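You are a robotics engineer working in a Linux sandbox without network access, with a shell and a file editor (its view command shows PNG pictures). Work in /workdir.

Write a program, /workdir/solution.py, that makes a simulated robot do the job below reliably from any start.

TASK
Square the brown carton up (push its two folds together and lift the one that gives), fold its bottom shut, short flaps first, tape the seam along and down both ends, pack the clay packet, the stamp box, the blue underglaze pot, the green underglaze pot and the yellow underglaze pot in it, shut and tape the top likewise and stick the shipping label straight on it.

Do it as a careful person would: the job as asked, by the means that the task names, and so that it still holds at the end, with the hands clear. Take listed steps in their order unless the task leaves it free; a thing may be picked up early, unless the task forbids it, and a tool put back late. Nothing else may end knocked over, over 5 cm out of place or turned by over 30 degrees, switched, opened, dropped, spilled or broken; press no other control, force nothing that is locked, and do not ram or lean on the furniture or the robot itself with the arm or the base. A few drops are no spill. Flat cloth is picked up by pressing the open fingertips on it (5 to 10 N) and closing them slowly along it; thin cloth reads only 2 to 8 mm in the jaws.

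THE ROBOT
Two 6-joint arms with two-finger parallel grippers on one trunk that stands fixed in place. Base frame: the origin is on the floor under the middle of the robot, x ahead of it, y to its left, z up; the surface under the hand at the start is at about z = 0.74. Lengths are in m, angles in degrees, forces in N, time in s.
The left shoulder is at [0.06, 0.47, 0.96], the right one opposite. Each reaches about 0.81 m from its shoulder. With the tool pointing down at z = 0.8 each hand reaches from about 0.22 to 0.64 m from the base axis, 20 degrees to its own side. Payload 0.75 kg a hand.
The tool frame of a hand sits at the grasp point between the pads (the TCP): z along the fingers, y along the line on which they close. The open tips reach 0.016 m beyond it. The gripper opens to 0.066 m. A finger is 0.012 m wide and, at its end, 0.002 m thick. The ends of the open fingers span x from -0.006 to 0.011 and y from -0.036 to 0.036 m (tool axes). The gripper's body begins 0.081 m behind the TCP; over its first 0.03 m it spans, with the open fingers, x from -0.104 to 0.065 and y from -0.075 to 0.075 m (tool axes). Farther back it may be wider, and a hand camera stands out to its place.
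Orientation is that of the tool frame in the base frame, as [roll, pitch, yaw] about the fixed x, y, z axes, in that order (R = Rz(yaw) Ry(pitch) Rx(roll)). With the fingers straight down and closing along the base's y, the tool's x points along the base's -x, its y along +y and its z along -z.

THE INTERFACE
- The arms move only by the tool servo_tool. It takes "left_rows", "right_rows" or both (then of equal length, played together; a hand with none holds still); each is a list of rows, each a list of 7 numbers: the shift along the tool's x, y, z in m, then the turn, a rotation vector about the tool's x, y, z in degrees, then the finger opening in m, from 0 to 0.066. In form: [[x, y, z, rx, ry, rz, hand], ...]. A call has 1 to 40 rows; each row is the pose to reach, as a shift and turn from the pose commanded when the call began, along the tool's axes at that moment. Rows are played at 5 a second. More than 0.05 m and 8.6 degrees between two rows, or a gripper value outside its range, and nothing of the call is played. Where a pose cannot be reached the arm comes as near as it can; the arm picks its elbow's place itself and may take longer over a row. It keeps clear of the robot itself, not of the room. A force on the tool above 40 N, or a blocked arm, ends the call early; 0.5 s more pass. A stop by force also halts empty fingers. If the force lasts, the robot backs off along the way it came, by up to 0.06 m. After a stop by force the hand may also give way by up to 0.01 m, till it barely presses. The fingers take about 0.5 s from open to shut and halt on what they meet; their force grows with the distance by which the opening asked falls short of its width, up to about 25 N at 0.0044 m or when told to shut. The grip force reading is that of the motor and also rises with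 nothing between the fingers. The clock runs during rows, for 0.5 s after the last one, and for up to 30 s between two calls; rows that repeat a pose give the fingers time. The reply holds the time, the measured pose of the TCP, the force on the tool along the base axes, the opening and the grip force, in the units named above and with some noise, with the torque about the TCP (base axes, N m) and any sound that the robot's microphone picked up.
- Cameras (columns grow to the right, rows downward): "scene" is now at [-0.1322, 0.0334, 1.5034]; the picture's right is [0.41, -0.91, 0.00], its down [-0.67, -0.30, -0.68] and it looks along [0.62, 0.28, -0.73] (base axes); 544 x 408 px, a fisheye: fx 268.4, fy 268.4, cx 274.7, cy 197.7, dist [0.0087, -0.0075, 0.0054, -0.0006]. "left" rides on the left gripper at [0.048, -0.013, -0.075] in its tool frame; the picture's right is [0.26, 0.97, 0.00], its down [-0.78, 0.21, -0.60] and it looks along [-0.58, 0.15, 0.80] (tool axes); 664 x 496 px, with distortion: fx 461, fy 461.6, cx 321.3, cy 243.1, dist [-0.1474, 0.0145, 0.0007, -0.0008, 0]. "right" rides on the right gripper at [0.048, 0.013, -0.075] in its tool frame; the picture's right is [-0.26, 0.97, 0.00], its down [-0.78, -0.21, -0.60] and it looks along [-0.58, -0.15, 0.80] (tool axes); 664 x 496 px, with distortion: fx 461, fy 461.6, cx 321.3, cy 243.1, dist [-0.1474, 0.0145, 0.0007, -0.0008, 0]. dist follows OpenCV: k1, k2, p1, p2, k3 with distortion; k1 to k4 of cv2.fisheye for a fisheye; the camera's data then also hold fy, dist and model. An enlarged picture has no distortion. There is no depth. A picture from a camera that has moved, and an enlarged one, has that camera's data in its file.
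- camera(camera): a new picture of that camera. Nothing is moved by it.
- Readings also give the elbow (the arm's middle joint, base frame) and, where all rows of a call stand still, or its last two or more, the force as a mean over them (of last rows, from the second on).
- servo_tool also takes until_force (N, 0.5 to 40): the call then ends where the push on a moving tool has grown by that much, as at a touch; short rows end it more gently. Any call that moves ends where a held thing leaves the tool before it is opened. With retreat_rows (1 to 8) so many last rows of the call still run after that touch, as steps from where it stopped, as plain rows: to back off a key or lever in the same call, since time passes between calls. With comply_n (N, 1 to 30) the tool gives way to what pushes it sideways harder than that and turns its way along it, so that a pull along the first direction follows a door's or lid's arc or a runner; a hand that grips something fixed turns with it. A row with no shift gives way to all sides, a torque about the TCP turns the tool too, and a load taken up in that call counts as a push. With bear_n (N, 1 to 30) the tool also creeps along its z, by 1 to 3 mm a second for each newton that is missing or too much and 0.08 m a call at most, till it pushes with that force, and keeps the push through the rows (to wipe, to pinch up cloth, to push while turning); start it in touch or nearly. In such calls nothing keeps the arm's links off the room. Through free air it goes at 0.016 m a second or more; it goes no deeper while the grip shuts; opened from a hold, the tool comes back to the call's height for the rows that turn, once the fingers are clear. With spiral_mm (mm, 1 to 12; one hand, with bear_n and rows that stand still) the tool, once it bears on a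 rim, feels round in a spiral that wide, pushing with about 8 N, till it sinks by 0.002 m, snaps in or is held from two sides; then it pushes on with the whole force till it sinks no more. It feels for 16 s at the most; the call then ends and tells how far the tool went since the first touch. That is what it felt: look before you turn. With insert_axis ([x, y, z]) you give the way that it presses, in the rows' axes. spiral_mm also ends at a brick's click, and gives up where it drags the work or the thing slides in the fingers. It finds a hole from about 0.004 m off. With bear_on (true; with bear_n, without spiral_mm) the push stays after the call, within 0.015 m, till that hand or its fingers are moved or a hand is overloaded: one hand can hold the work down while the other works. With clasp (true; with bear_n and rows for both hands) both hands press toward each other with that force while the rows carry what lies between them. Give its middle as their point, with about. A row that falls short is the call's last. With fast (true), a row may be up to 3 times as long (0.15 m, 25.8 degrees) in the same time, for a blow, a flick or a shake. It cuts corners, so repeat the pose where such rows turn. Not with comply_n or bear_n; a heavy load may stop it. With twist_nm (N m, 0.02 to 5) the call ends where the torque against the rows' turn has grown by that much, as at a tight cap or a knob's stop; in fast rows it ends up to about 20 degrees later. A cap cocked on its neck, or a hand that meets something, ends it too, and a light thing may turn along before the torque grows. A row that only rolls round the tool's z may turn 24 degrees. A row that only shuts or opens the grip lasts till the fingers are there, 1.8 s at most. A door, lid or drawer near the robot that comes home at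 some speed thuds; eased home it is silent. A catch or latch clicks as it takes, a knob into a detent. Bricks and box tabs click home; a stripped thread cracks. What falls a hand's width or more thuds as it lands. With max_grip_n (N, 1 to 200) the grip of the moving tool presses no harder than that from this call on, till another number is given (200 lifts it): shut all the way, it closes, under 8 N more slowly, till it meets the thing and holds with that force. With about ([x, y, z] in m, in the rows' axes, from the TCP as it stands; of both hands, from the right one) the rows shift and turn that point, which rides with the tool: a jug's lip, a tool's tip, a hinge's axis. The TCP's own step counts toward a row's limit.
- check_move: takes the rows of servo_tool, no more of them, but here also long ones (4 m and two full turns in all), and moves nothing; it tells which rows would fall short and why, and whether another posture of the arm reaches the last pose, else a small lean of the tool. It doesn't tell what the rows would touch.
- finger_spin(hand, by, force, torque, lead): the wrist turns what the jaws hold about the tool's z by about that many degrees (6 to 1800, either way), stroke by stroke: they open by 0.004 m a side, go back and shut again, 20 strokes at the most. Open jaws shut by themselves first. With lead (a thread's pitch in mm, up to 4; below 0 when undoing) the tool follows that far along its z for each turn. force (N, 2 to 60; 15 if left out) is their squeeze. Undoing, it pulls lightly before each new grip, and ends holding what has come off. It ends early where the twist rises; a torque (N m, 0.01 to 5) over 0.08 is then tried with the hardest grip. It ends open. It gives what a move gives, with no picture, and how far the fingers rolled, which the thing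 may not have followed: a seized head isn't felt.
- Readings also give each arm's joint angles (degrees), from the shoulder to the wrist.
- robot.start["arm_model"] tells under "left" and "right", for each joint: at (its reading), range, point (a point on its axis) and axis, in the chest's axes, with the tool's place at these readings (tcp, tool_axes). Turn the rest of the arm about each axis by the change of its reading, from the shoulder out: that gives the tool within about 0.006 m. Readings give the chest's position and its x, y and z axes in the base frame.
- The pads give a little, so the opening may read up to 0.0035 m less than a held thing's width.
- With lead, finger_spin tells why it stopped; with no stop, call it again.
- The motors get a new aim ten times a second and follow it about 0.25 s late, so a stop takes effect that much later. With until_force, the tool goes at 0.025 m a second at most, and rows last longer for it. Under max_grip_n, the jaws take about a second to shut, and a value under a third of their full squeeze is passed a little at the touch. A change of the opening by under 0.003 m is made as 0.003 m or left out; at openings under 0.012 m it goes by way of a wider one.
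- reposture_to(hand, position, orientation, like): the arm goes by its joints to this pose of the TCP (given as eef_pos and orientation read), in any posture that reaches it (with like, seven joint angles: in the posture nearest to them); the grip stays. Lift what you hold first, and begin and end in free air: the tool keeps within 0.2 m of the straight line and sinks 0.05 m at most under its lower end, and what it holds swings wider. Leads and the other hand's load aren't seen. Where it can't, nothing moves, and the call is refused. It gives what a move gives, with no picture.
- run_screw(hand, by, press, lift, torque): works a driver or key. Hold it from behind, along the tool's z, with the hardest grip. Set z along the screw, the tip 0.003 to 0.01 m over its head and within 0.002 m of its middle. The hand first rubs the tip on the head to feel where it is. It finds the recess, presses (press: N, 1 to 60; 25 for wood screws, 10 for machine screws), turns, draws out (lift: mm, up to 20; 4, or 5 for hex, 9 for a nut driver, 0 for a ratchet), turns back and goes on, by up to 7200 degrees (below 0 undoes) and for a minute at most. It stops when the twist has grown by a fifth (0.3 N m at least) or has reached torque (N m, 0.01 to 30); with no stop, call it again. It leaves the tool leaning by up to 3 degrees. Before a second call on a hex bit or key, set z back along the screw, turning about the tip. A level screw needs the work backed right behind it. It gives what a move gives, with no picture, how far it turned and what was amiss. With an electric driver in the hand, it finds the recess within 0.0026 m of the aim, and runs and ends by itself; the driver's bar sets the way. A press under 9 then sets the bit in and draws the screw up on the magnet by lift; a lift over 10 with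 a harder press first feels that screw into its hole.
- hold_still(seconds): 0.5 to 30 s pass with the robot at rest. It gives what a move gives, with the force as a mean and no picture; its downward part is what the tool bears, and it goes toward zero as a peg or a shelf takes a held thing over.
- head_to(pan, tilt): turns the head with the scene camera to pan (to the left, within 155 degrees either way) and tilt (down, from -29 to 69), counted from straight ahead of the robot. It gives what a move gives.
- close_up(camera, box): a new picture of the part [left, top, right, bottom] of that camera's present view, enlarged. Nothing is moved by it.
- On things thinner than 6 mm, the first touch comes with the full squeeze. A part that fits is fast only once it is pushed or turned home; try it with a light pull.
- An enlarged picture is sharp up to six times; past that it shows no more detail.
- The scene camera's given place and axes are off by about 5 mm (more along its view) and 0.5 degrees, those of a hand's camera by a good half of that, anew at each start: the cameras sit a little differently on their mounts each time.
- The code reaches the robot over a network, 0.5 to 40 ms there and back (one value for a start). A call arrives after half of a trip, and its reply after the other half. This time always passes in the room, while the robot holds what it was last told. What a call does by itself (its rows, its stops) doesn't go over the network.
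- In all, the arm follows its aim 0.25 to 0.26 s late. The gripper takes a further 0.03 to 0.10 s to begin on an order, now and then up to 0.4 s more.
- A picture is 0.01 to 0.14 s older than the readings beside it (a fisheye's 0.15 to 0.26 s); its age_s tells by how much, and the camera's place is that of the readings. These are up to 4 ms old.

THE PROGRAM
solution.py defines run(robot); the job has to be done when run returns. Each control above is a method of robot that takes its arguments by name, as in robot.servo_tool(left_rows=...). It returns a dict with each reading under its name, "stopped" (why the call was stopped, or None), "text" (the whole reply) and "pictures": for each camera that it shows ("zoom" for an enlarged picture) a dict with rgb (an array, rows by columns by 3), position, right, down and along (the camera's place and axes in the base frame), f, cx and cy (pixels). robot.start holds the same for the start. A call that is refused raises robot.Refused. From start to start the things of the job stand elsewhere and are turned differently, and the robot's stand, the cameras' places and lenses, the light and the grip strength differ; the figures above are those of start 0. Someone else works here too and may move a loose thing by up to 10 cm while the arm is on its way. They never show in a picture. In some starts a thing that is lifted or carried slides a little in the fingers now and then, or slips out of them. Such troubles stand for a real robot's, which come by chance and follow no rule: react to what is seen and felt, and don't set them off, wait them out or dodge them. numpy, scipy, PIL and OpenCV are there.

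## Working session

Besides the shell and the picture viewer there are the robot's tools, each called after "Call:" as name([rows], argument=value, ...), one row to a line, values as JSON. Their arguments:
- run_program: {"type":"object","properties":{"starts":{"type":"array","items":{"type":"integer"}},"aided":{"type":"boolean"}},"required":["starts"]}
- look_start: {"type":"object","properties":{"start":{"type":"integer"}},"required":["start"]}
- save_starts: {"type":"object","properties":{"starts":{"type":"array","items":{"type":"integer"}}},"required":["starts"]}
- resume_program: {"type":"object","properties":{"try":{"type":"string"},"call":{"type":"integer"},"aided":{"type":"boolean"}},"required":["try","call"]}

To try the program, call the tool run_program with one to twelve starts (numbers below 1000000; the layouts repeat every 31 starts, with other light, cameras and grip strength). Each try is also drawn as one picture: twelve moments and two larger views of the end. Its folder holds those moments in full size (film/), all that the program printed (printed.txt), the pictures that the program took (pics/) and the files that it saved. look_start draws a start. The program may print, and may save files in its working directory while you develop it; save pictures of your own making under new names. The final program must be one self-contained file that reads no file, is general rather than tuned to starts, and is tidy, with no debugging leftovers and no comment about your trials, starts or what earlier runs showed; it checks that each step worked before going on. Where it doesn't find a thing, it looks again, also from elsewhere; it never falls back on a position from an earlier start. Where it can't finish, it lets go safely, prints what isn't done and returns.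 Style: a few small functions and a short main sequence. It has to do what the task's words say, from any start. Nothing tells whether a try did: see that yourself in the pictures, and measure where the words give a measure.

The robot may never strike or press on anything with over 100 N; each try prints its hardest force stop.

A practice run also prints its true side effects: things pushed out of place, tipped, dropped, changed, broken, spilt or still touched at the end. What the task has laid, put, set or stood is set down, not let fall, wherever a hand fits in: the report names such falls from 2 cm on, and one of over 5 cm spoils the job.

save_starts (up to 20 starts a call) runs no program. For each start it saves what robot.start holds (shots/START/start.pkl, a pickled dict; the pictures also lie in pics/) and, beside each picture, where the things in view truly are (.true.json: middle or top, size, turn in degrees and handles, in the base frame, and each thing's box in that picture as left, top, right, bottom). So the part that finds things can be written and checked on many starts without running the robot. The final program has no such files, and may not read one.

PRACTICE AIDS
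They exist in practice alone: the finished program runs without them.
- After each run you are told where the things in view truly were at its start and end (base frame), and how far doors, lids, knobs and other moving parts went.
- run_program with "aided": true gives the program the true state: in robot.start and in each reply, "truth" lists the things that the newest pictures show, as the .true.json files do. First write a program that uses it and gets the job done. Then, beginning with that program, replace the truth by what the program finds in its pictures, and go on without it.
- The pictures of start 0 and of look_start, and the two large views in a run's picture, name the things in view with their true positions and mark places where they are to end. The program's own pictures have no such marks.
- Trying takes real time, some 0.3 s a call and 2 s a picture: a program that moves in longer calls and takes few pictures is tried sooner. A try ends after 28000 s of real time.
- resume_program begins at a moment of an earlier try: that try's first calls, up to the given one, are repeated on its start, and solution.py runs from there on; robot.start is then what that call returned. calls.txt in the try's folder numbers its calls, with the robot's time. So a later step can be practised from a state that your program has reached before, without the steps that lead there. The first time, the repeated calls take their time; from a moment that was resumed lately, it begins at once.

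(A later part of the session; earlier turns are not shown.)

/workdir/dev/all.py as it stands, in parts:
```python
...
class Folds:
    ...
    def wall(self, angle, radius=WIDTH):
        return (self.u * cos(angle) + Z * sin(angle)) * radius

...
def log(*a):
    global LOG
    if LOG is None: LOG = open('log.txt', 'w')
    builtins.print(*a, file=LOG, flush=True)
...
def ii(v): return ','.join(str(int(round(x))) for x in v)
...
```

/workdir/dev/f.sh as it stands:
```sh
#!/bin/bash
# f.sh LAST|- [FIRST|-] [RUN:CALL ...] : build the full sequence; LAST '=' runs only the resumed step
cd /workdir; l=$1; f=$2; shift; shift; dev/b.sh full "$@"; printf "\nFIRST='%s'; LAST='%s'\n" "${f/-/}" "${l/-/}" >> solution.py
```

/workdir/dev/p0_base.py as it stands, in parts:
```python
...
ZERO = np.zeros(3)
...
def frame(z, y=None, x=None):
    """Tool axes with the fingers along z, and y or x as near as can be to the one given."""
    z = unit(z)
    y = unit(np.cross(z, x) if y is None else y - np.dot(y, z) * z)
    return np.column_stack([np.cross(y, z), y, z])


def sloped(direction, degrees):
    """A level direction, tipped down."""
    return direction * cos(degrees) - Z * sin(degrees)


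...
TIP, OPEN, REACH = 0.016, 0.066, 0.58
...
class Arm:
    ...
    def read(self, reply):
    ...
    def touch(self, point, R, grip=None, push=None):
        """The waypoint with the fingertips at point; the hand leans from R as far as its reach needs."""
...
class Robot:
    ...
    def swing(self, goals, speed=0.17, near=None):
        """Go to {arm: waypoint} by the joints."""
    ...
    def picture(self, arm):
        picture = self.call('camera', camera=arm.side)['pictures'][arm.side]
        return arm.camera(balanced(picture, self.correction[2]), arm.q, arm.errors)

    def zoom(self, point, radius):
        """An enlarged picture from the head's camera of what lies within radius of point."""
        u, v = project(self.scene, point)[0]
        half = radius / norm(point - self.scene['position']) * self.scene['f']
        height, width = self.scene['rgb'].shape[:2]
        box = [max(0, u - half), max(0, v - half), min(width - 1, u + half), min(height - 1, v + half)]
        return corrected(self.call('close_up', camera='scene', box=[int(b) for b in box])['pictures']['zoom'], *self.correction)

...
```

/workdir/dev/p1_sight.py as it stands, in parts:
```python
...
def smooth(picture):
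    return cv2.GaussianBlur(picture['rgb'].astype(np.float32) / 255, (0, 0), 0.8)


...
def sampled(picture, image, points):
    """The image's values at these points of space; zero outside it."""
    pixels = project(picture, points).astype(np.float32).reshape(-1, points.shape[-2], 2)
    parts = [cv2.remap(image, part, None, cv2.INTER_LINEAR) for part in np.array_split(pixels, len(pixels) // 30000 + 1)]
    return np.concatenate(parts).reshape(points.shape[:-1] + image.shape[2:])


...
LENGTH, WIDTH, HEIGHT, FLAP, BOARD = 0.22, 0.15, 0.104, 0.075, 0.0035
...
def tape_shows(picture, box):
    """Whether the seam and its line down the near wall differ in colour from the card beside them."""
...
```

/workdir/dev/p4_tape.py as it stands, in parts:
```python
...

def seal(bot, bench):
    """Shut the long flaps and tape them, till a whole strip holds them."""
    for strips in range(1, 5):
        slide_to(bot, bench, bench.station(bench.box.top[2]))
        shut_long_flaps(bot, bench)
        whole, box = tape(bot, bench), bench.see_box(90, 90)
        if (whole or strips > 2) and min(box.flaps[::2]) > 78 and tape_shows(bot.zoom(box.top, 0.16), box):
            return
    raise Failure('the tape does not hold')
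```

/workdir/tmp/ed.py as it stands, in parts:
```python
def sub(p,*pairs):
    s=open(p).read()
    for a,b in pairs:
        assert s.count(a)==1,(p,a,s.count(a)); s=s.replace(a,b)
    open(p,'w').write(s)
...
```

Call:
resume_program(try="136_start105", call=547)

```text
start 105: the program ran to its end; ended at 1163 s after 8 calls; force stops 0; side effects: none; picture: runs/137_start105/film.png
truly, at the start (base frame, m): brown carton middle [0.484, -0.243, 0.742], turned -64.0 degrees; clay packet middle [0.481, 0.167, 0.759], turned 13.0 degrees; brown carton inside top [0.439, -0.265, 0.818], turned -64.0 degrees; stamp box middle [0.433, 0.038, 0.756], turned 73.0 degrees; blue underglaze pot middle [0.4, 0.151, 0.763], turned 177.0 degrees; green underglaze pot middle [0.613, 0.151, 0.763], turned 28.0 degrees; yellow underglaze pot middle [0.489, -0.061, 0.763], turned -2.0 degrees; shipping label middle [0.582, 0.003, 0.815], turned -91.0 degrees; brown carton left bottom flap middle [0.388, -0.251, 0.748], turned to 0.0 degrees (shut 90.0, open 0.0); brown carton front bottom flap middle [0.4, -0.284, 0.742], turned to 0.0 degrees (shut 90.0, open 0.0); brown carton left wall middle [0.469, -0.211, 0.748], turned to 2.0 degrees (shut 90.0, open 0.0); red wedge middle [0.525, 0.636, 0.797], turned -90.0 degrees; brown carton left top flap middle [0.55, -0.172, 0.748], turned to 0.0 degrees (shut 90.0, open 0.0); slip funnel middle [0.525, 0.687, 0.769], turned -90.0 degrees; brown carton back bottom flap middle [0.465, -0.419, 0.751], turned to 0.0 degrees (shut 90.0, open 0.0); slip funnel middle [0.525, 0.733, 0.769], turned -90.0 degrees
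truly, at the end (base frame, m): brown carton middle [0.479, -0.035, 0.797], turned -39.0 degrees; shipping label middle [0.456, -0.072, 0.855], turned -128.0 degrees; brown carton right wall middle [0.52, -0.167, 0.797], turned to 87.4 degrees (shut 90.0, open 0.0); brown carton right top flap middle [0.489, -0.145, 0.849], turned to 90.1 degrees (shut 90.0, open 0.0); brown carton right bottom flap middle [0.489, -0.145, 0.745], turned to 89.7 degrees (shut 90.0, open 0.0); brown carton back top flap middle [0.411, -0.129, 0.853], turned to 90.3 degrees (shut 90.0, open 0.0); brown carton front top flap middle [0.455, -0.065, 0.853], turned to 90.3 degrees (shut 90.0, open 0.0); leaflet middle [0.832, -0.275, 0.873], turned -85.0 degrees; brown carton back wall middle [0.387, -0.159, 0.797], turned to 92.6 degrees (shut 90.0, open 0.0); label feeder middle [0.608, 0.002, 0.777], turned -91.0 degrees; brown carton left top flap middle [0.377, -0.05, 0.849], turned to 90.8 degrees (shut 90.0, open 0.0); brown carton left bottom flap middle [0.377, -0.05, 0.745], turned to 89.7 degrees (shut 90.0, open 0.0); brown carton left wall middle [0.346, -0.027, 0.797], turned to 87.4 degrees (shut 90.0, open 0.0); middle mould piece middle [0.535, 0.513, 0.779], turned -98.0 degrees; red tape gun middle [0.656, -0.596, 0.769], turned -2.0 degrees; red wedge middle [0.525, 0.636, 0.797], turned -90.0 degrees
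truly, parts that move: brown carton left bottom flap turns from 90 (shut) to 0 (open) degrees: 0 at the start, -6.5 to 149.1 on the way, 89.7 at the end; brown carton front bottom flap turns from 90 (shut) to 0 (open) degrees: 0 at the start, -32.4 to 90.5 on the way, 90 at the end; brown carton left wall turns from 90 (shut) to 0 (open) degrees: 2 at the start, 2 to 135 on the way, 87.4 at the end; brown carton left top flap turns from 90 (shut) to 0 (open) degrees: 0 at the start, -84.7 to 150.6 on the way, 90.8 at the end; brown carton back bottom flap turns from 90 (shut) to 0 (open) degrees: 0 at the start, -31.6 to 90.5 on the way, 90 at the end; brown carton back wall turns from 90 (shut) to 0 (open) degrees: 178 at the start, 45 to 178 on the way, 92.6 at the end; brown carton front top flap turns from 90 (shut) to 0 (open) degrees: 0 at the start, -117.8 to 90.4 on the way, 90.3 at the end; brown carton back top flap turns from 90 (shut) to 0 (open) degrees: 0 at the start, -33.8 to 90.4 on the way, 90.3 at the end
```

```bash
cd /workdir; ls runs/137_start105 runs/137_start105/pics; python3 - <<'E'
import cv2,glob,numpy as np
a=cv2.imread('runs/137_start105/far.png'); b=cv2.imread(sorted(glob.glob('runs/137_start105/pics/*right.png'))[-1]); b=cv2.resize(b,(402,300))
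cv2.imwrite('tmp/m.png',np.hstack([a,b]))
E
```

```text
runs/137_start105:
calls.txt
far.png
film
film.png
pics
printed.txt
solution.py

runs/137_start105/pics:
602_zoom.json
602_zoom.png
605_scene.json
605_scene.png
606_zoom.json
606_zoom.png
609_right.json
609_right.png
610_right.json
610_right.png
```

View /workdir/tmp/m.png

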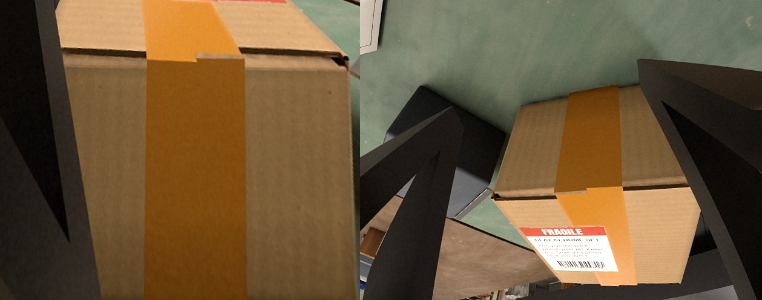

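```bash
cd /workdir; cp dev/old/final_r136.py solution.py; grep -n "def tape_shows" -B14 -A32 dev/p1_sight.py; grep -n "^def " dev/p1_sight.py dev/p2_moves.py dev/p3_flaps.py | cut -c1-130; cat dev/b.sh; cat dev/full.py 2>/dev/null | head -60
```

```text
425-    """How far the gun's roller is from the guess, going by its black end."""
426-    dark, spokes = np.clip((0.337 - smooth(picture).max(axis=-1)) * 6, 0, 1), SPOKES @ axes.T
427-    end = guess + np.outer(np.where(spokes @ (guess - picture['position']) > 0, 0.028, 0.024), axes @ Z)
428-    return patch_shift(picture, dark, [end + spokes * 0.005, end + spokes * 0.01], end + spokes * 0.015)
429-
430-
431-def hub_shift(picture, guess, axes):
432-    """The same, going by the hub, which is redder than the tape round it."""
433-    hue, saturation, _ = cv2.split(cv2.cvtColor(smooth(picture), cv2.COLOR_RGB2HSV))
434-    red = np.clip((29 - abs(wrap(hue))) / 9, 0, 1) * (saturation > 0.4)
435-    hub, spokes = guess + axes @ (HUB - ROLLER + Z * 0.027), SPOKES @ axes.T
436-    return patch_shift(picture, red, [hub + spokes * 0.018, hub + spokes * 0.032], hub + spokes * 0.046)
437-
438-
439:def tape_shows(picture, box):
440-    """Whether the seam and its line down the near wall differ in colour from the card beside them."""
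441-    lab = cv2.cvtColor(smooth(picture), cv2.COLOR_RGB2Lab)
442-
443-    def differences(points):
444-        on, beside = (sampled(picture, lab, points[:, None] + np.outer(offsets, box.s)).mean(axis=1) for offsets in ((-0.012, 0, 0.012), (-0.045, 0.045)))
445-        return np.linalg.norm(on - beside, axis=1)
446-
447-    seam = differences(box.top + np.outer(np.linspace(-0.09, 0.09, 10), box.t))
448-    wall = differences(box.top + box.t * (LENGTH / 2 + BOARD) - np.outer((0.012, 0.02, 0.028, 0.036), Z))
449-    log('   shows', ii(seam), ii(wall))
450-    return np.mean(seam > 6) > 0.75 and wall.min() > 8
451-
452-
453-def find_tube(picture, guess, spread):
454-    for least in (spread, vec(0.025, 0.025, 10, 20), vec(0.04, 0.08, 10, 25)):
455-        numbers, score = fit_carton(picture, lying, vec(*guess.p[:2], *guess[1:]), np.maximum(spread, least))
456-        if score > 0.045:
457-            return Tube(level(numbers, TABLE), *numbers[2:])
458-
459-
460-def find_box(picture, guess):
461-    """The carton as it is expected; where that fits badly, with its flaps at other angles or farther off."""
462-    z, best, highest = guess.top[2], None, 0.018
463-    for spread in (vec(0.012, 0.012, 5, 5, *[8] * 4), vec(0.012, 0.012, 5, 5, *[30] * 4), vec(0.04, 0.04, 14, 8, *[15] * 4)):
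464-        numbers, score = fit_carton(picture, partial(standing, z), vec(*guess.top[:2], azimuth(guess.t), 0, *guess.flaps), spread)
465-        log('   score', round(score, 3), ii(numbers[4:]))
466-        if score > highest:
467-            best, highest = box_at(level(numbers, z), *numbers[2:4])._replace(flaps=numbers[4:]), score + 0.003
468-        if highest > 0.075:
469-            break
470-    return best
471-
dev/p1_sight.py:11:def line(a, b, count, face=Z, other=None):
dev/p1_sight.py:16:def joined(*shapes):
dev/p1_sight.py:20:def outline(corners, count):
dev/p1_sight.py:27:def oblong(length, width, z, centre=ZERO):
dev/p1_sight.py:31:def disc(radius, centre):
dev/p1_sight.py:35:def walls(length, width, height, count):
dev/p1_sight.py:43:def cuboid(length, width, height, count=6):
dev/p1_sight.py:47:def hue_mask(picture, hues, saturations, values=(0.15, 2)):
dev/p1_sight.py:53:def smooth(picture):
dev/p1_sight.py:57:def coloured(picture, colour):
dev/p1_sight.py:73:def sampled(picture, image, points):
dev/p1_sight.py:80:def placed(vectors, yaws):
dev/p1_sight.py:86:def contrast(picture, image, points, tangents, gap):
dev/p1_sight.py:95:def features(picture, colour, hide_robot=True):
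dev/p1_sight.py:108:def rate(picture, image, shape, poses, gap):
dev/p1_sight.py:116:def fit(picture, shape, colour, guesses, span, turn):
dev/p1_sight.py:136:def blobs(picture, colour, z, least, most=1):
dev/p1_sight.py:150:def calibration(picture):
dev/p1_sight.py:170:def balanced(picture, gains):
dev/p1_sight.py:175:def corrected(picture, shift, turn, gains):
dev/p1_sight.py:191:def box_at(top, degrees, skew=0):
dev/p1_sight.py:209:def packet(width, length, height, weight, colour):
dev/p1_sight.py:213:def standing_pot(colour):
dev/p1_sight.py:217:def lying_pot(colour):
dev/p1_sight.py:230:def from_above(picture, colour, xs, ys):
dev/p1_sight.py:235:def find_table(picture):
dev/p1_sight.py:243:def best_fit(picture, shape, colour, guesses, span, turn, least=0.45):
dev/p1_sight.py:248:def find_flat(picture, near, left):
dev/p1_sight.py:255:def find_label(picture):
dev/p1_sight.py:260:def paper(picture):
dev/p1_sight.py:269:def find_held_label(picture, corner, yaw):
dev/p1_sight.py:277:def find_gun(picture):
dev/p1_sight.py:283:def is_round(kind):
dev/p1_sight.py:287:def fit_good(picture, kinds, guesses, span, expected=None):
dev/p1_sight.py:297:def find_good(picture, kinds, allowed):
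dev/p1_sight.py:304:def carton_faces(foot, t, s, up, height, flaps):
dev/p1_sight.py:316:def standing(z, numbers):
dev/p1_sight.py:322:def lying(numbers):
dev/p1_sight.py:330:def in_view(picture, faces, points):
dev/p1_sight.py:338:def edge_fit(picture, image, faces, gap):
dev/p1_sight.py:350:def outline_fit(picture, image, faces):
dev/p1_sight.py:363:def refined(score, guess, spread):
dev/p1_sight.py:374:def fit_carton(picture, faces_of, guess, spread):
dev/p1_sight.py:386:def fit_held(picture, shape, colour, origin, axes, pivot, spread):
dev/p1_sight.py:403:def find_held_gun(picture, origin, axes, grip):
dev/p1_sight.py:411:def patch_shift(picture, image, inner, outer):
dev/p1_sight.py:424:def roller_shift(picture, guess, axes):
dev/p1_sight.py:431:def hub_shift(picture, guess, axes):
dev/p1_sight.py:439:def tape_shows(picture, box):
dev/p1_sight.py:453:def find_tube(picture, guess, spread):
dev/p1_sight.py:460:def find_box(picture, guess):
dev/p1_sight.py:477:def clearance(points, blocks):
dev/p2_moves.py:9:def along_short_flaps(bot, box, angle, radius, opening, lift=0):
dev/p2_moves.py:19:def only(arms, ways):
dev/p2_moves.py:23:def pinch_short_flaps(bot, arms, box, angle):
dev/p2_moves.py:29:def bend_short_flaps(bot, box, start, end):
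dev/p2_moves.py:33:def carry(bot, box, goal, angle, lift=0.5):
dev/p2_moves.py:40:def let_go_of_short_flaps(bot, arms, box, angle):
dev/p2_moves.py:45:def skew(box):
dev/p2_moves.py:50:def near_to(box, goal, slack=1):
dev/p2_moves.py:54:def bring_to(bot, bench, goal, long, short=0):
dev/p2_moves.py:66:def clasp(bot, centre, direction, roll, force=0, gap=0.0, tilt=6):
dev/p2_moves.py:78:def clasp_centre(box):
dev/p2_moves.py:82:def take_by_corners(bot, bench, force):
dev/p2_moves.py:96:def unclasp(bot, centre, direction, roll):
dev/p2_moves.py:101:def slide_to(bot, bench, goal):
dev/p2_moves.py:116:def turn_over(bot, bench):
dev/p3_flaps.py:9:def hook(arm, hinge, way, angle, radius, R, opening, force, gap):
dev/p3_flaps.py:17:def on_short_flaps(bot, box, angle, radius, slope, opening, force=0, gap=0.004):
dev/p3_flaps.py:24:def astride_long_flap(arm, box, angle, radius, roll, opening, gap=0.0, force=0):
dev/p3_flaps.py:30:def outside_long_flap(arm, box, angle, radius, force=0):
dev/p3_flaps.py:41:def bear(bot, ways, forces):
dev/p3_flaps.py:54:def spread_long_flaps(bot, box):
dev/p3_flaps.py:66:def lay_far_flap_out(bot, box):
dev/p3_flaps.py:91:def fold_short_flaps(bot, box):
dev/p3_flaps.py:105:def fold_long_flaps(bot, box):
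dev/p3_flaps.py:128:def hold_long_flaps(bot, box):
dev/p3_flaps.py:139:def spread_bottom(bot, bench):
dev/p3_flaps.py:145:def flare(bot, bench):
dev/p3_flaps.py:169:def bring_back(bot, bench):
dev/p3_flaps.py:180:def shut_short_flaps(bot, bench):
dev/p3_flaps.py:188:def shut_long_flaps(bot, bench):
#!/bin/bash
# b.sh NAME [RUN:CALL ...]   (the state that matches the resumed readings is picked)
cd /workdir; n=$1; shift; cat dev/p?_*.py dev/dbg.py > dev/all.py; cat dev/all.py dev/$n.py > solution.py
if [ -n "$1" ]; then python3 - "$@" <<'PY'
import sys,glob,pickle
out=[]
for a in sys.argv[1:]:
    r,c=a.split(':'); d=sorted(glob.glob(f'/workdir/runs/{r}*'))[0]
    f=open(d+'/state.pkl','rb'); st=[]
    while True:
        try: st.append(pickle.load(f))
        except EOFError: break
    out.append([x for x in st if x['n']==int(c)][-1]); print(d,c,out[-1]['mem'].get('step'))
open('/workdir/solution.py','a').write(f'\nRESUME = {pickle.dumps(out)!r}\n')
PY
fi
python3 -m py_compile solution.py
NAMES='cal clear open stand spread short long flip flare pack back short2 long2 label'.split()
def main(b):
    b.quiet=True; B=b.bench=b.bench or Bench(b); b.mem['step']=b.mem.get('step','cal').replace('bring','spread')
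    if B.box and B.box.flaps is None: B.box=B.box._replace(flaps=np.zeros(4))
    for i in range(NAMES.index(FIRST or b.mem['step']),NAMES.index(b.mem['step'] if LAST=='=' else LAST or NAMES[-1])+1):
        b.mem['step']=NAMES[i]; log('##',NAMES[i],b.n); persist(b,B,STEPS[i][1])
```

```bash
cd /workdir; cat tmp/ed.py; sed -n 45,80p dev/p1_sight.py; sed -n 186,196p dev/p1_sight.py; grep -n "TOP_UP\b.*=\|BOTTOM_UP.*=" dev/p1_sight.py | head -3
```

```text
def sub(p,*pairs):
    s=open(p).read()
    for a,b in pairs:
        assert s.count(a)==1,(p,a,s.count(a)); s=s.replace(a,b)
    open(p,'w').write(s)
def cut(p,a,b,new):
    s=open(p).read(); i=s.index(a); j=s.index(b,i) if b else len(s); open(p,'w').write(s[:i]+new+s[j:])


def hue_mask(picture, hues, saturations, values=(0.15, 2)):
    h, s, v = cv2.split(cv2.cvtColor(smooth(picture), cv2.COLOR_RGB2HSV))
    in_hue = abs(wrap(h - np.mean(hues))) <= np.ptp(hues) / 2
    return in_hue & (s >= saturations[0]) & (s <= saturations[1]) & (v > values[0]) & (v < values[1])


def smooth(picture):
    return cv2.GaussianBlur(picture['rgb'].astype(np.float32) / 255, (0, 0), 0.8)


def coloured(picture, colour):
    """The mask of one of the COLOURS. The green of the pot is told from the table's by how much purer it is."""
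    mask = hue_mask(picture, *COLOURS[colour])
    if colour == 'green':
        purity = np.log(smooth(picture)[..., 1] + 0.05) - np.log(smooth(picture)[..., 0] + 0.05)
        table = coloured(picture, 'table')
        mask &= purity > 0.13 + (np.median(purity[table]) if table.mean() > 0.18 else 0.1)
    return mask


COLOURS = {'table': ((58, 175), (0.07, 0.45)), 'card': ((26, 44), (0.33, 0.75)), 'taped card': ((15, 46), (0.3, 1), (0.03, 2)),
           'orange': ((16, 38), (0.55, 1), (0.3, 2)),
           'red': ((-12, 13), (0.5, 1)), 'yellow': ((45, 66), (0.33, 1), (0.35, 2)), 'green': ((105, 170), (0.22, 1)),
           'blue': ((205, 250), (0.3, 1), (0.25, 2)), 'white': ((0, 360), (0, 0.09), (0.58, 2)), 'pale': ((0, 360), (0, 0.22), (0.6, 2))}


def sampled(picture, image, points):
    """The image's values at these points of space; zero outside it."""
    pixels = project(picture, points).astype(np.float32).reshape(-1, points.shape[-2], 2)
    parts = [cv2.remap(image, part, None, cv2.INTER_LINEAR) for part in np.array_split(pixels, len(pixels) // 30000 + 1)]
    return np.concatenate(parts).reshape(points.shape[:-1] + image.shape[2:])


def placed(vectors, yaws):
# The upright carton: the middle of its upper rim, the way of its long walls (to the left) and of its short ones.
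# The flaps' angles count inward from upright: the far one, the right one, the near one and the left one.
Box = namedtuple('Box', 'top t s flaps', defaults=(np.zeros(4),))


def box_at(top, degrees, skew=0):
    return Box(top, heading(degrees), heading(degrees - 90 + skew))


FLAT = outline(oblong(0.376, 0.259, TABLE + 0.009), 14)
LABEL_LEVEL = TABLE + 0.075
182:BOTTOM_UP, TOP_UP = TABLE + 0.187, TABLE + 0.111
```

```bash
cd /workdir; python3 - <<'E'
exec(open('tmp/ed.py').read())
sub('dev/p1_sight.py',('''    return np.mean(seam > 6) > 0.75 and wall.min() > 8
''','''    return np.mean(seam > 6) > 0.75 and wall.min() > 8


def far_tape_shows(picture, box):
    """Whether a band of deeper colour than the card runs down the far wall, near its middle."""
    saturation = cv2.cvtColor(smooth(picture), cv2.COLOR_RGB2HSV)[..., 1]
    middle = box.top - box.t * (LENGTH / 2 + BOARD) - np.outer((0.015, 0.025, 0.035), Z)
    across = sampled(picture, saturation, middle[:, None] + np.outer(np.linspace(-0.048, 0.048, 9), box.s))
    deeper = across[:, 3:6] - np.maximum(across[:, :3], across[:, 6:])
    log('   far', ii(deeper.min(axis=0) * 100))
    return deeper.min(axis=0).max() > 0.1
'''))
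sub('dev/p4_tape.py',('''def seal(bot, bench):''','''def is_taped(bot, box):
    """Whether the long flaps lie shut under tape that runs down both ends. The hand's camera looks at the far one."""
    if min(box.flaps[::2]) < 78 or not tape_shows(bot.zoom(box.top, 0.16), box):
        return False
    right, axes = bot.right, frame(sloped(box.t, 80), x=-box.t)
    bot.swing({right: right.touch(box.top - box.t * 0.21 + Z * 0.03, axes, OPEN, ZERO)})
    return far_tape_shows(bot.picture(right), box)


def seal(bot, bench):'''),('''min(box.flaps[::2]) > 78 and tape_shows(bot.zoom(box.top, 0.16), box):
            return
''','''is_taped(bot, box):
            return
'''))
E
cat dev/k.sh; grep -n "tape_shows" dev/*.py | grep -v "^dev/all\|^dev/p\|^dev/e" | cut -c1-200; sed -n 80,135p dev/p2_moves.py; grep -n "def stick_label" -A30 dev/p6_label.py
```

```text
#!/bin/bash
cd /workdir; python3 dev/mock.py $1 2>&1 | sed 's/! wrist right min q5 1[0-9] step [23][0-9] \[[^]]*\]//g; s/  */ /g' | cut -c1-${W:-260} | awk '{ if (NF>2) print; else ok=ok" "$1":"$2 } END {print "ok" ok}'
dev/mockx.py:15:S.tape_shows=lambda *a:True


def take_by_corners(bot, bench, force):
    for aside in (0, 4, -4, 7):
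        box = bench.see_box(bench.box.flaps[::2], 90)
        centre, direction = clasp_centre(box), azimuth(box.t) - SLANT + aside
        bot.swing(clasp(bot, centre + Z * 0.09, direction, 12, 0, 0.075))
        bot.fly(clasp(bot, centre + Z * 0.035, direction, 12, 0, 0.045))
        bot.move(together([clasp(bot, centre, direction, 12, 0, 0.015), clasp(bot, centre, direction, 12, force)]), 0.04)
        log('   clasp', round(norm(bot.left.tip() - bot.right.tip()) - 2 * CLASP_REACH, 3), *bot.arms); bot.angles()
        if norm(bot.left.tip() - bot.right.tip()) < 2 * CLASP_REACH + 0.018:
            return centre, direction
        unclasp(bot, centre, direction, 12)
    raise Failure('the carton cannot be clasped')


def unclasp(bot, centre, direction, roll):
    away = ((0, 0, 6), (0.005, 0.02, 6), (0.035, 0.05, 8), (0.12, 0.075, 30))
    bot.fly(together([clasp(bot, centre + Z * up, direction, roll, 0, gap, tilt) for up, gap, tilt in away]), 0.1)


def slide_to(bot, bench, goal):
    """Put the half-shut carton back by its corners if it has strayed from goal."""
    for _ in range(3):
        if near_to(bench.box, goal, 2):
            return
        start, first = take_by_corners(bot, bench, 3)
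        end, last = clasp_centre(goal), azimuth(goal.t) - SLANT
        poses = zip(np.linspace(start, end, 5), np.linspace(first, last, 5))
        bot.move(together([clasp(bot, *pose, 12, 3) for pose in poses]), 0.05)
        unclasp(bot, end, last, 12)
        bench.box = goal._replace(flaps=bench.box.flaps)
        bench.see_box(bench.box.flaps[::2], 92)
    raise Failure('the carton cannot be slid into place')


def turn_over(bot, bench):
    """Clasp the carton by two corners, lift it, roll it over and set it on its bottom."""
    centre, direction = take_by_corners(bot, bench, 8)
    air = vec(max(0.35, bench.near + 0.04), -0.04, 0.99)
    end = level(air, TABLE + CLASP_DEPTH + 0.008)
    poses = ((centre, direction, 12), (centre + Z * 0.04, direction, 12),
             (air, 100, 12), (air, 100, -78), (air, 100, -168), (end + Z * 0.03, 100, -168))
    bot.move(together([clasp(bot, *pose, 15) for pose in poses]))
    log('   turned', *bot.arms); bot.angles()
    bot.move(clasp(bot, end, 100, -168, 15), 0.04)
    log('   set', *bot.arms); bot.angles()
    unclasp(bot, end, 100, -168)
    bench.box = box_at(level(air, TOP_UP), 70)
82:def stick_label(bot, bench):
83-    """Lay the label lengthwise on the far half of the top, as the instruction sheet shows it."""
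84-    for _ in range(4):
85-        box = bench.see_box(90, 90)
86-        middle, yaw = box.top + Z * BOARD + box.s * LABEL_OFFSET, azimuth(-box.t)
87-        take_label(bot, bench.see_label())
88-        aim = aim_label(bot, middle, yaw)
89-        if aim:
90-            lay_label(bot, box, middle, aim)
91-            return check_label(bot, bench.see_box(90, 90))
92-    raise Failure('the label cannot be picked up')
93-
94-
95-def check_label(bot, box):
96-    guess = Place(box.top + box.s * LABEL_OFFSET, azimuth(-box.t))
97-    shape = outline(oblong(0.114, 0.076, box.top[2] + BOARD), 10)
98-    label = bot.find('label on the carton', lambda picture: best_fit(paper(picture), shape, 'white', [guess], 0.04, 25, 0.55), box.top, 0.16)
99-    lab(bot); log('   stuck', mm((label.p - box.top) @ np.column_stack([box.t, box.s])), round(label.yaw - guess.yaw, 1), round(label.score, 2))
100-    if abs(label.yaw - guess.yaw) > 10:
101-        raise Failure('the label is not straight')
```

```bash
cd /workdir; sed -i 's/^S.tape_shows=lambda \*a:True/S.tape_shows=S.far_tape_shows=lambda *a:True/' dev/mockx.py; dev/f.sh - -; timeout 500 dev/k.sh 0,7,12,20; dev/f.sh - -
```

```text
ok 0:950s 7:925s 12:976s 20:957s
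```

Call:
run_program(starts=[117,118,119,120,121,122,123,124,125,126,127,128], aided=true)

```text
start 117: the program ran to its end; ended at 1134 s after 554 calls; force stops 0; side effects: none; picture: runs/138_start117/film.png
truly, at the start (base frame, m): brown carton middle [0.454, -0.101, 0.742], turned -73.0 degrees; clay packet middle [0.479, 0.312, 0.759], turned -62.0 degrees; brown carton inside top [0.406, -0.116, 0.818], turned -73.0 degrees; stamp box middle [0.488, 0.105, 0.756], turned -90.0 degrees; blue underglaze pot middle [0.332, 0.331, 0.763], turned 44.0 degrees; green underglaze pot middle [0.32, 0.24, 0.763], turned -124.0 degrees; yellow underglaze pot middle [0.404, 0.141, 0.763], turned 51.0 degrees; shipping label middle [0.583, 0.153, 0.815], turned -84.0 degrees; brown carton left bottom flap middle [0.357, -0.094, 0.748], turned to 0.0 degrees (shut 90.0, open 0.0); brown carton front bottom flap middle [0.364, -0.129, 0.742], turned to 0.0 degrees (shut 90.0, open 0.0); brown carton left wall middle [0.443, -0.068, 0.748], turned to 2.0 degrees (shut 90.0, open 0.0); brown carton back bottom flap middle [0.408, -0.272, 0.751], turned to 0.0 degrees (shut 90.0, open 0.0); brown carton left top flap middle [0.529, -0.041, 0.748], turned to 0.0 degrees (shut 90.0, open 0.0); brown carton front top flap middle [0.543, -0.074, 0.742], turned to 0.0 degrees (shut 90.0, open 0.0); brown carton back wall middle [0.497, -0.245, 0.751], turned to 178.0 degrees (shut 90.0, open 0.0); brown carton back top flap middle [0.587, -0.217, 0.751], turned to 0.0 degrees (shut 90.0, open 0.0)
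truly, at the end (base frame, m): brown carton middle [0.43, -0.034, 0.797], turned -41.0 degrees; yellow underglaze pot middle [0.369, -0.079, 0.768], turned 97.0 degrees; shipping label middle [0.401, -0.073, 0.855], turned -131.0 degrees; red tape gun middle [0.49, -0.479, 0.769], turned 14.0 degrees; middle mould piece middle [0.5, 0.579, 0.779], turned -85.0 degrees; middle mould piece middle [0.435, 0.664, 0.779], turned -98.0 degrees; brown carton back top flap middle [0.36, -0.126, 0.853], turned to 90.3 degrees (shut 90.0, open 0.0); brown carton right top flap middle [0.437, -0.144, 0.849], turned to 90.7 degrees (shut 90.0, open 0.0); brown carton back wall middle [0.335, -0.155, 0.797], turned to 92.5 degrees (shut 90.0, open 0.0); pressure block middle [0.545, 0.665, 0.775], turned -86.0 degrees; brown carton right wall middle [0.467, -0.167, 0.797], turned to 87.5 degrees (shut 90.0, open 0.0); red wedge middle [0.425, 0.786, 0.797], turned -90.0 degrees
truly, parts that move: brown carton left bottom flap turns from 90 (shut) to 0 (open) degrees: 0 at the start, -2.8 to 155 on the way, 89.7 at the end; brown carton front bottom flap turns from 90 (shut) to 0 (open) degrees: 0 at the start, -28.3 to 90.5 on the way, 90 at the end; brown carton left wall turns from 90 (shut) to 0 (open) degrees: 2 at the start, 2 to 135 on the way, 87.5 at the end; brown carton back bottom flap turns from 90 (shut) to 0 (open) degrees: 0 at the start, -31.9 to 90.5 on the way, 90 at the end; brown carton left top flap turns from 90 (shut) to 0 (open) degrees: 0 at the start, -84.2 to 155.9 on the way, 93.8 at the end; brown carton front top flap turns from 90 (shut) to 0 (open) degrees: 0 at the start, -125.3 to 90.4 on the way, 90.4 at the end; brown carton back wall turns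 from 90 (shut) to 0 (open) degrees: 178 at the start, 45 to 178 on the way, 92.5 at the end; brown carton back top flap turns from 90 (shut) to 0 (open) degrees: 0 at the start, -29.5 to 90.5 on the way, 90.3 at the end

start 118: the program ran to its end; ended at 1157 s after 554 calls; force stops 0; side effects: none; picture: runs/138_start118/film.png
truly, at the start (base frame, m): brown carton middle [0.436, -0.124, 0.742], turned -66.0 degrees; clay packet middle [0.44, 0.231, 0.759], turned 4.0 degrees; brown carton inside top [0.39, -0.144, 0.818], turned -66.0 degrees; stamp box middle [0.547, 0.088, 0.756], turned -177.0 degrees; blue underglaze pot middle [0.614, 0.274, 0.763], turned 154.0 degrees; green underglaze pot middle [0.324, 0.137, 0.763], turned 137.0 degrees; yellow underglaze pot middle [0.417, 0.066, 0.763], turned -142.0 degrees; shipping label middle [0.657, 0.114, 0.815], turned -93.0 degrees; brown carton left bottom flap middle [0.339, -0.128, 0.748], turned to 0.0 degrees (shut 90.0, open 0.0); brown carton left wall middle [0.422, -0.092, 0.748], turned to 2.0 degrees (shut 90.0, open 0.0); brown carton front bottom flap middle [0.35, -0.161, 0.742], turned to 0.0 degrees (shut 90.0, open 0.0); brown carton left top flap middle [0.504, -0.055, 0.748], turned to 0.0 degrees (shut 90.0, open 0.0); brown carton front top flap middle [0.522, -0.086, 0.742], turned to 0.0 degrees (shut 90.0, open 0.0); brown carton back bottom flap middle [0.41, -0.299, 0.751], turned to 0.0 degrees (shut 90.0, open 0.0); brown carton back wall middle [0.496, -0.261, 0.751], turned to 178.0 degrees (shut 90.0, open 0.0); brown carton back top flap middle [0.582, -0.223, 0.751], turned to 0.0 degrees (shut 90.0, open 0.0)
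truly, at the end (base frame, m): brown carton middle [0.432, -0.037, 0.797], turned -42.0 degrees; yellow underglaze pot middle [0.37, -0.081, 0.768], turned -95.0 degrees; shipping label middle [0.4, -0.076, 0.855], turned -132.0 degrees; middle mould piece middle [0.485, 0.614, 0.779], turned -98.0 degrees; middle mould piece middle [0.55, 0.529, 0.779], turned -85.0 degrees; red tape gun middle [0.537, -0.479, 0.769], turned 8.0 degrees; brown carton back top flap middle [0.36, -0.128, 0.853], turned to 90.3 degrees (shut 90.0, open 0.0); brown carton right top flap middle [0.437, -0.147, 0.849], turned to 90.7 degrees (shut 90.0, open 0.0); brown carton back wall middle [0.334, -0.156, 0.797], turned to 92.5 degrees (shut 90.0, open 0.0); red wedge middle [0.475, 0.736, 0.797], turned -90.0 degrees; brown carton right wall middle [0.466, -0.171, 0.797], turned to 87.5 degrees (shut 90.0, open 0.0)
truly, parts that move: brown carton left bottom flap turns from 90 (shut) to 0 (open) degrees: 0 at the start, -3.3 to 156.7 on the way, 89.7 at the end; brown carton left wall turns from 90 (shut) to 0 (open) degrees: 2 at the start, 2 to 135 on the way, 87.5 at the end; brown carton front bottom flap turns from 90 (shut) to 0 (open) degrees: 0 at the start, -32.9 to 90.5 on the way, 90 at the end; brown carton left top flap turns from 90 (shut) to 0 (open) degrees: 0 at the start, -84.5 to 156.3 on the way, 94.2 at the end; brown carton front top flap turns from 90 (shut) to 0 (open) degrees: 0 at the start, -124.6 to 90.4 on the way, 90.4 at the end; brown carton back bottom flap turns from 90 (shut) to 0 (open) degrees: 0 at the start, -32.7 to 90.5 on the way, 90 at the end; brown carton back wall turns from 90 (shut) to 0 (open) degrees: 178 at the start, 45 to 178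 on the way, 92.5 at the end; brown carton back top flap turns from 90 (shut) to 0 (open) degrees: 0 at the start, -30.7 to 90.4 on the way, 90.3 at the end

start 119: the program ran to its end; ended at 1122 s after 552 calls; force stops 0; side effects: none; picture: runs/138_start119/film.png
truly, at the start (base frame, m): brown carton middle [0.457, -0.056, 0.742], turned -95.0 degrees; clay packet middle [0.412, 0.22, 0.759], turned -68.0 degrees; brown carton inside top [0.407, -0.051, 0.818], turned -95.0 degrees; stamp box middle [0.466, 0.117, 0.756], turned 72.0 degrees; blue underglaze pot middle [0.314, 0.242, 0.763], turned 171.0 degrees; green underglaze pot middle [0.417, 0.302, 0.763], turned 5.0 degrees; yellow underglaze pot middle [0.306, 0.144, 0.763], turned 133.0 degrees; shipping label middle [0.587, 0.221, 0.815], turned -104.0 degrees; brown carton left bottom flap middle [0.37, -0.012, 0.748], turned to 0.0 degrees (shut 90.0, open 0.0); brown carton front bottom flap middle [0.363, -0.047, 0.742], turned to 0.0 degrees (shut 90.0, open 0.0); brown carton left wall middle [0.46, -0.021, 0.748], turned to 2.0 degrees (shut 90.0, open 0.0); brown carton back bottom flap middle [0.349, -0.196, 0.751], turned to 0.0 degrees (shut 90.0, open 0.0); brown carton back wall middle [0.442, -0.205, 0.751], turned to 178.0 degrees (shut 90.0, open 0.0); brown carton left top flap middle [0.549, -0.029, 0.748], turned to 0.0 degrees (shut 90.0, open 0.0); brown carton front top flap middle [0.55, -0.065, 0.742], turned to 0.0 degrees (shut 90.0, open 0.0); brown carton back top flap middle [0.536, -0.214, 0.751], turned to 0.0 degrees (shut 90.0, open 0.0)
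truly, at the end (base frame, m): brown carton middle [0.438, -0.039, 0.797], turned -41.0 degrees; yellow underglaze pot middle [0.375, -0.084, 0.768], turned -173.0 degrees; shipping label middle [0.412, -0.077, 0.855], turned -132.0 degrees; middle mould piece middle [0.435, 0.613, 0.779], turned -98.0 degrees; red tape gun middle [0.451, -0.539, 0.769], turned 12.0 degrees; middle mould piece middle [0.5, 0.528, 0.779], turned -85.0 degrees; red wedge middle [0.425, 0.736, 0.797], turned -90.0 degrees; brown carton back top flap middle [0.366, -0.129, 0.853], turned to 90.3 degrees (shut 90.0, open 0.0); pressure block middle [0.545, 0.615, 0.775], turned -86.0 degrees; brown carton right top flap middle [0.445, -0.147, 0.848], turned to 91.7 degrees (shut 90.0, open 0.0); brown carton back wall middle [0.341, -0.158, 0.797], turned to 91.5 degrees (shut 90.0, open 0.0); brown carton right wall middle [0.475, -0.171, 0.797], turned to 88.5 degrees (shut 90.0, open 0.0)
truly, parts that move: brown carton left bottom flap turns from 90 (shut) to 0 (open) degrees: 0 at the start, -2.4 to 154.3 on the way, 89.7 at the end; brown carton front bottom flap turns from 90 (shut) to 0 (open) degrees: 0 at the start, -30.1 to 90.8 on the way, 90 at the end; brown carton left wall turns from 90 (shut) to 0 (open) degrees: 2 at the start, 2 to 135 on the way, 88.5 at the end; brown carton back bottom flap turns from 90 (shut) to 0 (open) degrees: 0 at the start, -32.4 to 90.6 on the way, 90 at the end; brown carton back wall turns from 90 (shut) to 0 (open) degrees: 178 at the start, 45 to 178 on the way, 91.5 at the end; brown carton left top flap turns from 90 (shut) to 0 (open) degrees: 0 at the start, -85 to 156.2 on the way, 93.8 at the end; brown carton front top flap turns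 from 90 (shut) to 0 (open) degrees: 0 at the start, -123.5 to 90.6 on the way, 90.5 at the end; brown carton back top flap turns from 90 (shut) to 0 (open) degrees: 0 at the start, -29.9 to 90.8 on the way, 90.3 at the end

start 120: the program ran to its end; ended at 1135 s after 552 calls; force stops 0; side effects: none; picture: runs/138_start120/film.png
truly, at the start (base frame, m): brown carton middle [0.475, -0.103, 0.742], turned -90.0 degrees; clay packet middle [0.563, 0.27, 0.759], turned -24.0 degrees; brown carton inside top [0.425, -0.103, 0.818], turned -90.0 degrees; stamp box middle [0.509, 0.12, 0.756], turned 61.0 degrees; blue underglaze pot middle [0.313, 0.274, 0.763], turned 174.0 degrees; green underglaze pot middle [0.47, 0.254, 0.763], turned 130.0 degrees; yellow underglaze pot middle [0.382, 0.046, 0.763], turned -95.0 degrees; shipping label middle [0.635, 0.142, 0.815], turned -90.0 degrees; brown carton left bottom flap middle [0.385, -0.068, 0.748], turned to 0.0 degrees (shut 90.0, open 0.0); brown carton front bottom flap middle [0.381, -0.103, 0.742], turned to 0.0 degrees (shut 90.0, open 0.0); brown carton left wall middle [0.475, -0.068, 0.748], turned to 2.0 degrees (shut 90.0, open 0.0); brown carton back bottom flap middle [0.381, -0.253, 0.751], turned to 0.0 degrees (shut 90.0, open 0.0); brown carton back wall middle [0.475, -0.253, 0.751], turned to 178.0 degrees (shut 90.0, open 0.0); brown carton left top flap middle [0.565, -0.068, 0.748], turned to 0.0 degrees (shut 90.0, open 0.0); brown carton front top flap middle [0.569, -0.103, 0.742], turned to 0.0 degrees (shut 90.0, open 0.0); brown carton back top flap middle [0.569, -0.253, 0.751], turned to 0.0 degrees (shut 90.0, open 0.0)
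truly, at the end (base frame, m): brown carton middle [0.431, -0.031, 0.797], turned -41.0 degrees; yellow underglaze pot middle [0.37, -0.076, 0.768], turned -48.0 degrees; shipping label middle [0.404, -0.069, 0.855], turned -131.0 degrees; middle mould piece middle [0.485, 0.613, 0.779], turned -98.0 degrees; red tape gun middle [0.531, -0.488, 0.769], turned 11.0 degrees; middle mould piece middle [0.55, 0.528, 0.779], turned -85.0 degrees; brown carton back top flap middle [0.359, -0.121, 0.853], turned to 90.3 degrees (shut 90.0, open 0.0); brown carton right top flap middle [0.438, -0.139, 0.848], turned to 92.1 degrees (shut 90.0, open 0.0); red wedge middle [0.475, 0.736, 0.797], turned -90.0 degrees; brown carton back wall middle [0.334, -0.15, 0.797], turned to 91.5 degrees (shut 90.0, open 0.0); brown carton right wall middle [0.467, -0.163, 0.797], turned to 88.5 degrees (shut 90.0, open 0.0)
truly, parts that move: brown carton left bottom flap turns from 90 (shut) to 0 (open) degrees: 0 at the start, -3 to 155.4 on the way, 89.7 at the end; brown carton front bottom flap turns from 90 (shut) to 0 (open) degrees: 0 at the start, -32.6 to 90.9 on the way, 90 at the end; brown carton left wall turns from 90 (shut) to 0 (open) degrees: 2 at the start, 2 to 135 on the way, 88.5 at the end; brown carton back bottom flap turns from 90 (shut) to 0 (open) degrees: 0 at the start, -32.3 to 90.6 on the way, 90 at the end; brown carton back wall turns from 90 (shut) to 0 (open) degrees: 178 at the start, 45 to 178 on the way, 91.5 at the end; brown carton left top flap turns from 90 (shut) to 0 (open) degrees: 0 at the start, -84.8 to 155.9 on the way, 94.8 at the end; brown carton front top flap turns from 90 (shut) to 0 (open) degrees: 0 at the start, -124.8 to 90.6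 on the way, 90.5 at the end; brown carton back top flap turns from 90 (shut) to 0 (open) degrees: 0 at the start, -30.8 to 90.7 on the way, 90.3 at the end

start 121: the program ran to its end; ended at 1204 s after 589 calls; force stops 0; side effects: none; picture: runs/138_start121/film.png
truly, at the start (base frame, m): brown carton middle [0.526, -0.205, 0.742], turned -90.0 degrees; clay packet middle [0.319, 0.145, 0.759], turned -176.0 degrees; brown carton inside top [0.476, -0.205, 0.818], turned -90.0 degrees; stamp box middle [0.408, 0.107, 0.756], turned -24.0 degrees; blue underglaze pot middle [0.326, -0.006, 0.763], turned 50.0 degrees; green underglaze pot middle [0.505, 0.124, 0.763], turned 15.0 degrees; yellow underglaze pot middle [0.336, -0.184, 0.763], turned 122.0 degrees; shipping label middle [0.612, 0.079, 0.815], turned -104.0 degrees; brown carton left bottom flap middle [0.435, -0.17, 0.748], turned to 0.0 degrees (shut 90.0, open 0.0); brown carton front bottom flap middle [0.432, -0.206, 0.742], turned to 0.0 degrees (shut 90.0, open 0.0); brown carton back bottom flap middle [0.433, -0.355, 0.751], turned to 0.0 degrees (shut 90.0, open 0.0); brown carton left wall middle [0.525, -0.17, 0.748], turned to 2.0 degrees (shut 90.0, open 0.0); brown carton back wall middle [0.527, -0.355, 0.751], turned to 178.0 degrees (shut 90.0, open 0.0); brown carton left top flap middle [0.615, -0.169, 0.748], turned to 0.0 degrees (shut 90.0, open 0.0); brown carton front top flap middle [0.619, -0.204, 0.742], turned to 0.0 degrees (shut 90.0, open 0.0); brown carton back top flap middle [0.621, -0.354, 0.751], turned to 0.0 degrees (shut 90.0, open 0.0)
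truly, at the end (base frame, m): brown carton middle [0.433, -0.046, 0.797], turned -41.0 degrees; yellow underglaze pot middle [0.376, -0.093, 0.766], turned 169.0 degrees; shipping label middle [0.406, -0.088, 0.855], turned -131.0 degrees; middle mould piece middle [0.435, 0.513, 0.779], turned -98.0 degrees; red wedge middle [0.425, 0.636, 0.797], turned -90.0 degrees; middle mould piece middle [0.5, 0.428, 0.779], turned -85.0 degrees; red tape gun middle [0.493, -0.566, 0.769], turned 21.0 degrees; pressure block middle [0.545, 0.515, 0.775], turned -86.0 degrees; slip funnel middle [0.425, 0.687, 0.769], turned -90.0 degrees; brown carton back top flap middle [0.363, -0.138, 0.853], turned to 90.3 degrees (shut 90.0, open 0.0); brown carton back wall middle [0.338, -0.167, 0.797], turned to 92.5 degrees (shut 90.0, open 0.0); brown carton right top flap middle [0.44, -0.156, 0.849], turned to 90.7 degrees (shut 90.0, open 0.0); slip funnel middle [0.425, 0.733, 0.769], turned -90.0 degrees; brown carton right wall middle [0.47, -0.18, 0.797], turned to 87.5 degrees (shut 90.0, open 0.0); funnel stand middle [0.425, 0.732, 0.751], turned -90.0 degrees
truly, parts that move: brown carton left bottom flap turns from 90 (shut) to 0 (open) degrees: 0 at the start, -2.6 to 154.6 on the way, 89.7 at the end; brown carton front bottom flap turns from 90 (shut) to 0 (open) degrees: 0 at the start, -32.5 to 90.5 on the way, 90 at the end; brown carton back bottom flap turns from 90 (shut) to 0 (open) degrees: 0 at the start, -34.4 to 90.5 on the way, 90 at the end; brown carton left wall turns from 90 (shut) to 0 (open) degrees: 2 at the start, 2 to 135 on the way, 87.5 at the end; brown carton back wall turns from 90 (shut) to 0 (open) degrees: 178 at the start, 45 to 178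 on the way, 92.5 at the end; brown carton left top flap turns from 90 (shut) to 0 (open) degrees: 0 at the start, -84.6 to 156.1 on the way, 94.1 at the end; brown carton front top flap turns from 90 (shut) to 0 (open) degrees: 0 at the start, -122.8 to 90.4 on the way, 90.4 at the end; brown carton back top flap turns from 90 (shut) to 0 (open) degrees: 0 at the start, -31.2 to 90.4 on the way, 90.3 at the end

start 122: the program ran to its end; ended at 1130 s after 547 calls; force stops 0; side effects: none; picture: runs/138_start122/film.png
truly, at the start (base frame, m): clay packet middle [0.361, 0.208, 0.759], turned 133.0 degrees; brown carton inside top [0.416, -0.067, 0.818], turned -99.0 degrees; stamp box middle [0.478, 0.199, 0.756], turned 85.0 degrees; blue underglaze pot middle [0.393, 0.317, 0.763], turned 101.0 degrees; green underglaze pot middle [0.444, 0.104, 0.763], turned 153.0 degrees; yellow underglaze pot middle [0.513, 0.293, 0.763], turned -92.0 degrees; shipping label middle [0.654, 0.251, 0.815], turned -80.0 degrees; brown carton left bottom flap middle [0.381, -0.026, 0.748], turned to 0.0 degrees (shut 90.0, open 0.0); brown carton front bottom flap middle [0.372, -0.06, 0.742], turned to 0.0 degrees (shut 90.0, open 0.0); brown carton back bottom flap middle [0.349, -0.208, 0.751], turned to 0.0 degrees (shut 90.0, open 0.0); brown carton left wall middle [0.47, -0.04, 0.748], turned to 2.0 degrees (shut 90.0, open 0.0); brown carton back wall middle [0.442, -0.223, 0.751], turned to 178.0 degrees (shut 90.0, open 0.0); label feeder middle [0.68, 0.255, 0.777], turned -80.0 degrees; middle mould piece middle [0.55, 0.578, 0.779], turned -85.0 degrees; brown carton left top flap middle [0.559, -0.053, 0.748], turned to 0.0 degrees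 (shut 90.0, open 0.0); brown carton front top flap middle [0.557, -0.088, 0.742], turned to 0.0 degrees (shut 90.0, open 0.0)
truly, at the end (base frame, m): brown carton middle [0.437, -0.041, 0.797], turned -39.0 degrees; yellow underglaze pot middle [0.382, -0.086, 0.768], turned -35.0 degrees; shipping label middle [0.413, -0.081, 0.855], turned -130.0 degrees; middle mould piece middle [0.485, 0.663, 0.779], turned -98.0 degrees; middle mould piece middle [0.55, 0.578, 0.779], turned -85.0 degrees; brown carton back top flap middle [0.369, -0.134, 0.853], turned to 90.3 degrees (shut 90.0, open 0.0); brown carton back wall middle [0.345, -0.164, 0.797], turned to 92.5 degrees (shut 90.0, open 0.0); brown carton right top flap middle [0.447, -0.15, 0.849], turned to 90.8 degrees (shut 90.0, open 0.0); red tape gun middle [0.593, -0.46, 0.769], turned -11.0 degrees; brown carton right wall middle [0.477, -0.173, 0.797], turned to 87.5 degrees (shut 90.0, open 0.0)
truly, parts that move: brown carton left bottom flap turns from 90 (shut) to 0 (open) degrees: 0 at the start, -1.2 to 155.5 on the way, 89.7 at the end; brown carton front bottom flap turns from 90 (shut) to 0 (open) degrees: 0 at the start, -31.9 to 90.5 on the way, 90 at the end; brown carton back bottom flap turns from 90 (shut) to 0 (open) degrees: 0 at the start, -34 to 90.5 on the way, 90 at the end; brown carton left wall turns from 90 (shut) to 0 (open) degrees: 2 at the start, 2 to 135 on the way, 87.5 at the end; brown carton back wall turns from 90 (shut) to 0 (open) degrees: 178 at the start, 45 to 178 on the way, 92.5 at the end; brown carton left top flap turns from 90 (shut) to 0 (open) degrees: 0 at the start, -84.8 to 156.1 on the way, 94.1 at the end; brown carton front top flap turns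 from 90 (shut) to 0 (open) degrees: 0 at the start, -128.7 to 90.4 on the way, 90.4 at the end; brown carton right bottom flap turns from 90 (shut) to 0 (open) degrees: -0 at the start, -0 to 159.8 on the way, 89.7 at the end

start 123: the program ran to its end; ended at 1142 s after 560 calls; force stops 0; side effects: none; picture: runs/138_start123/film.png
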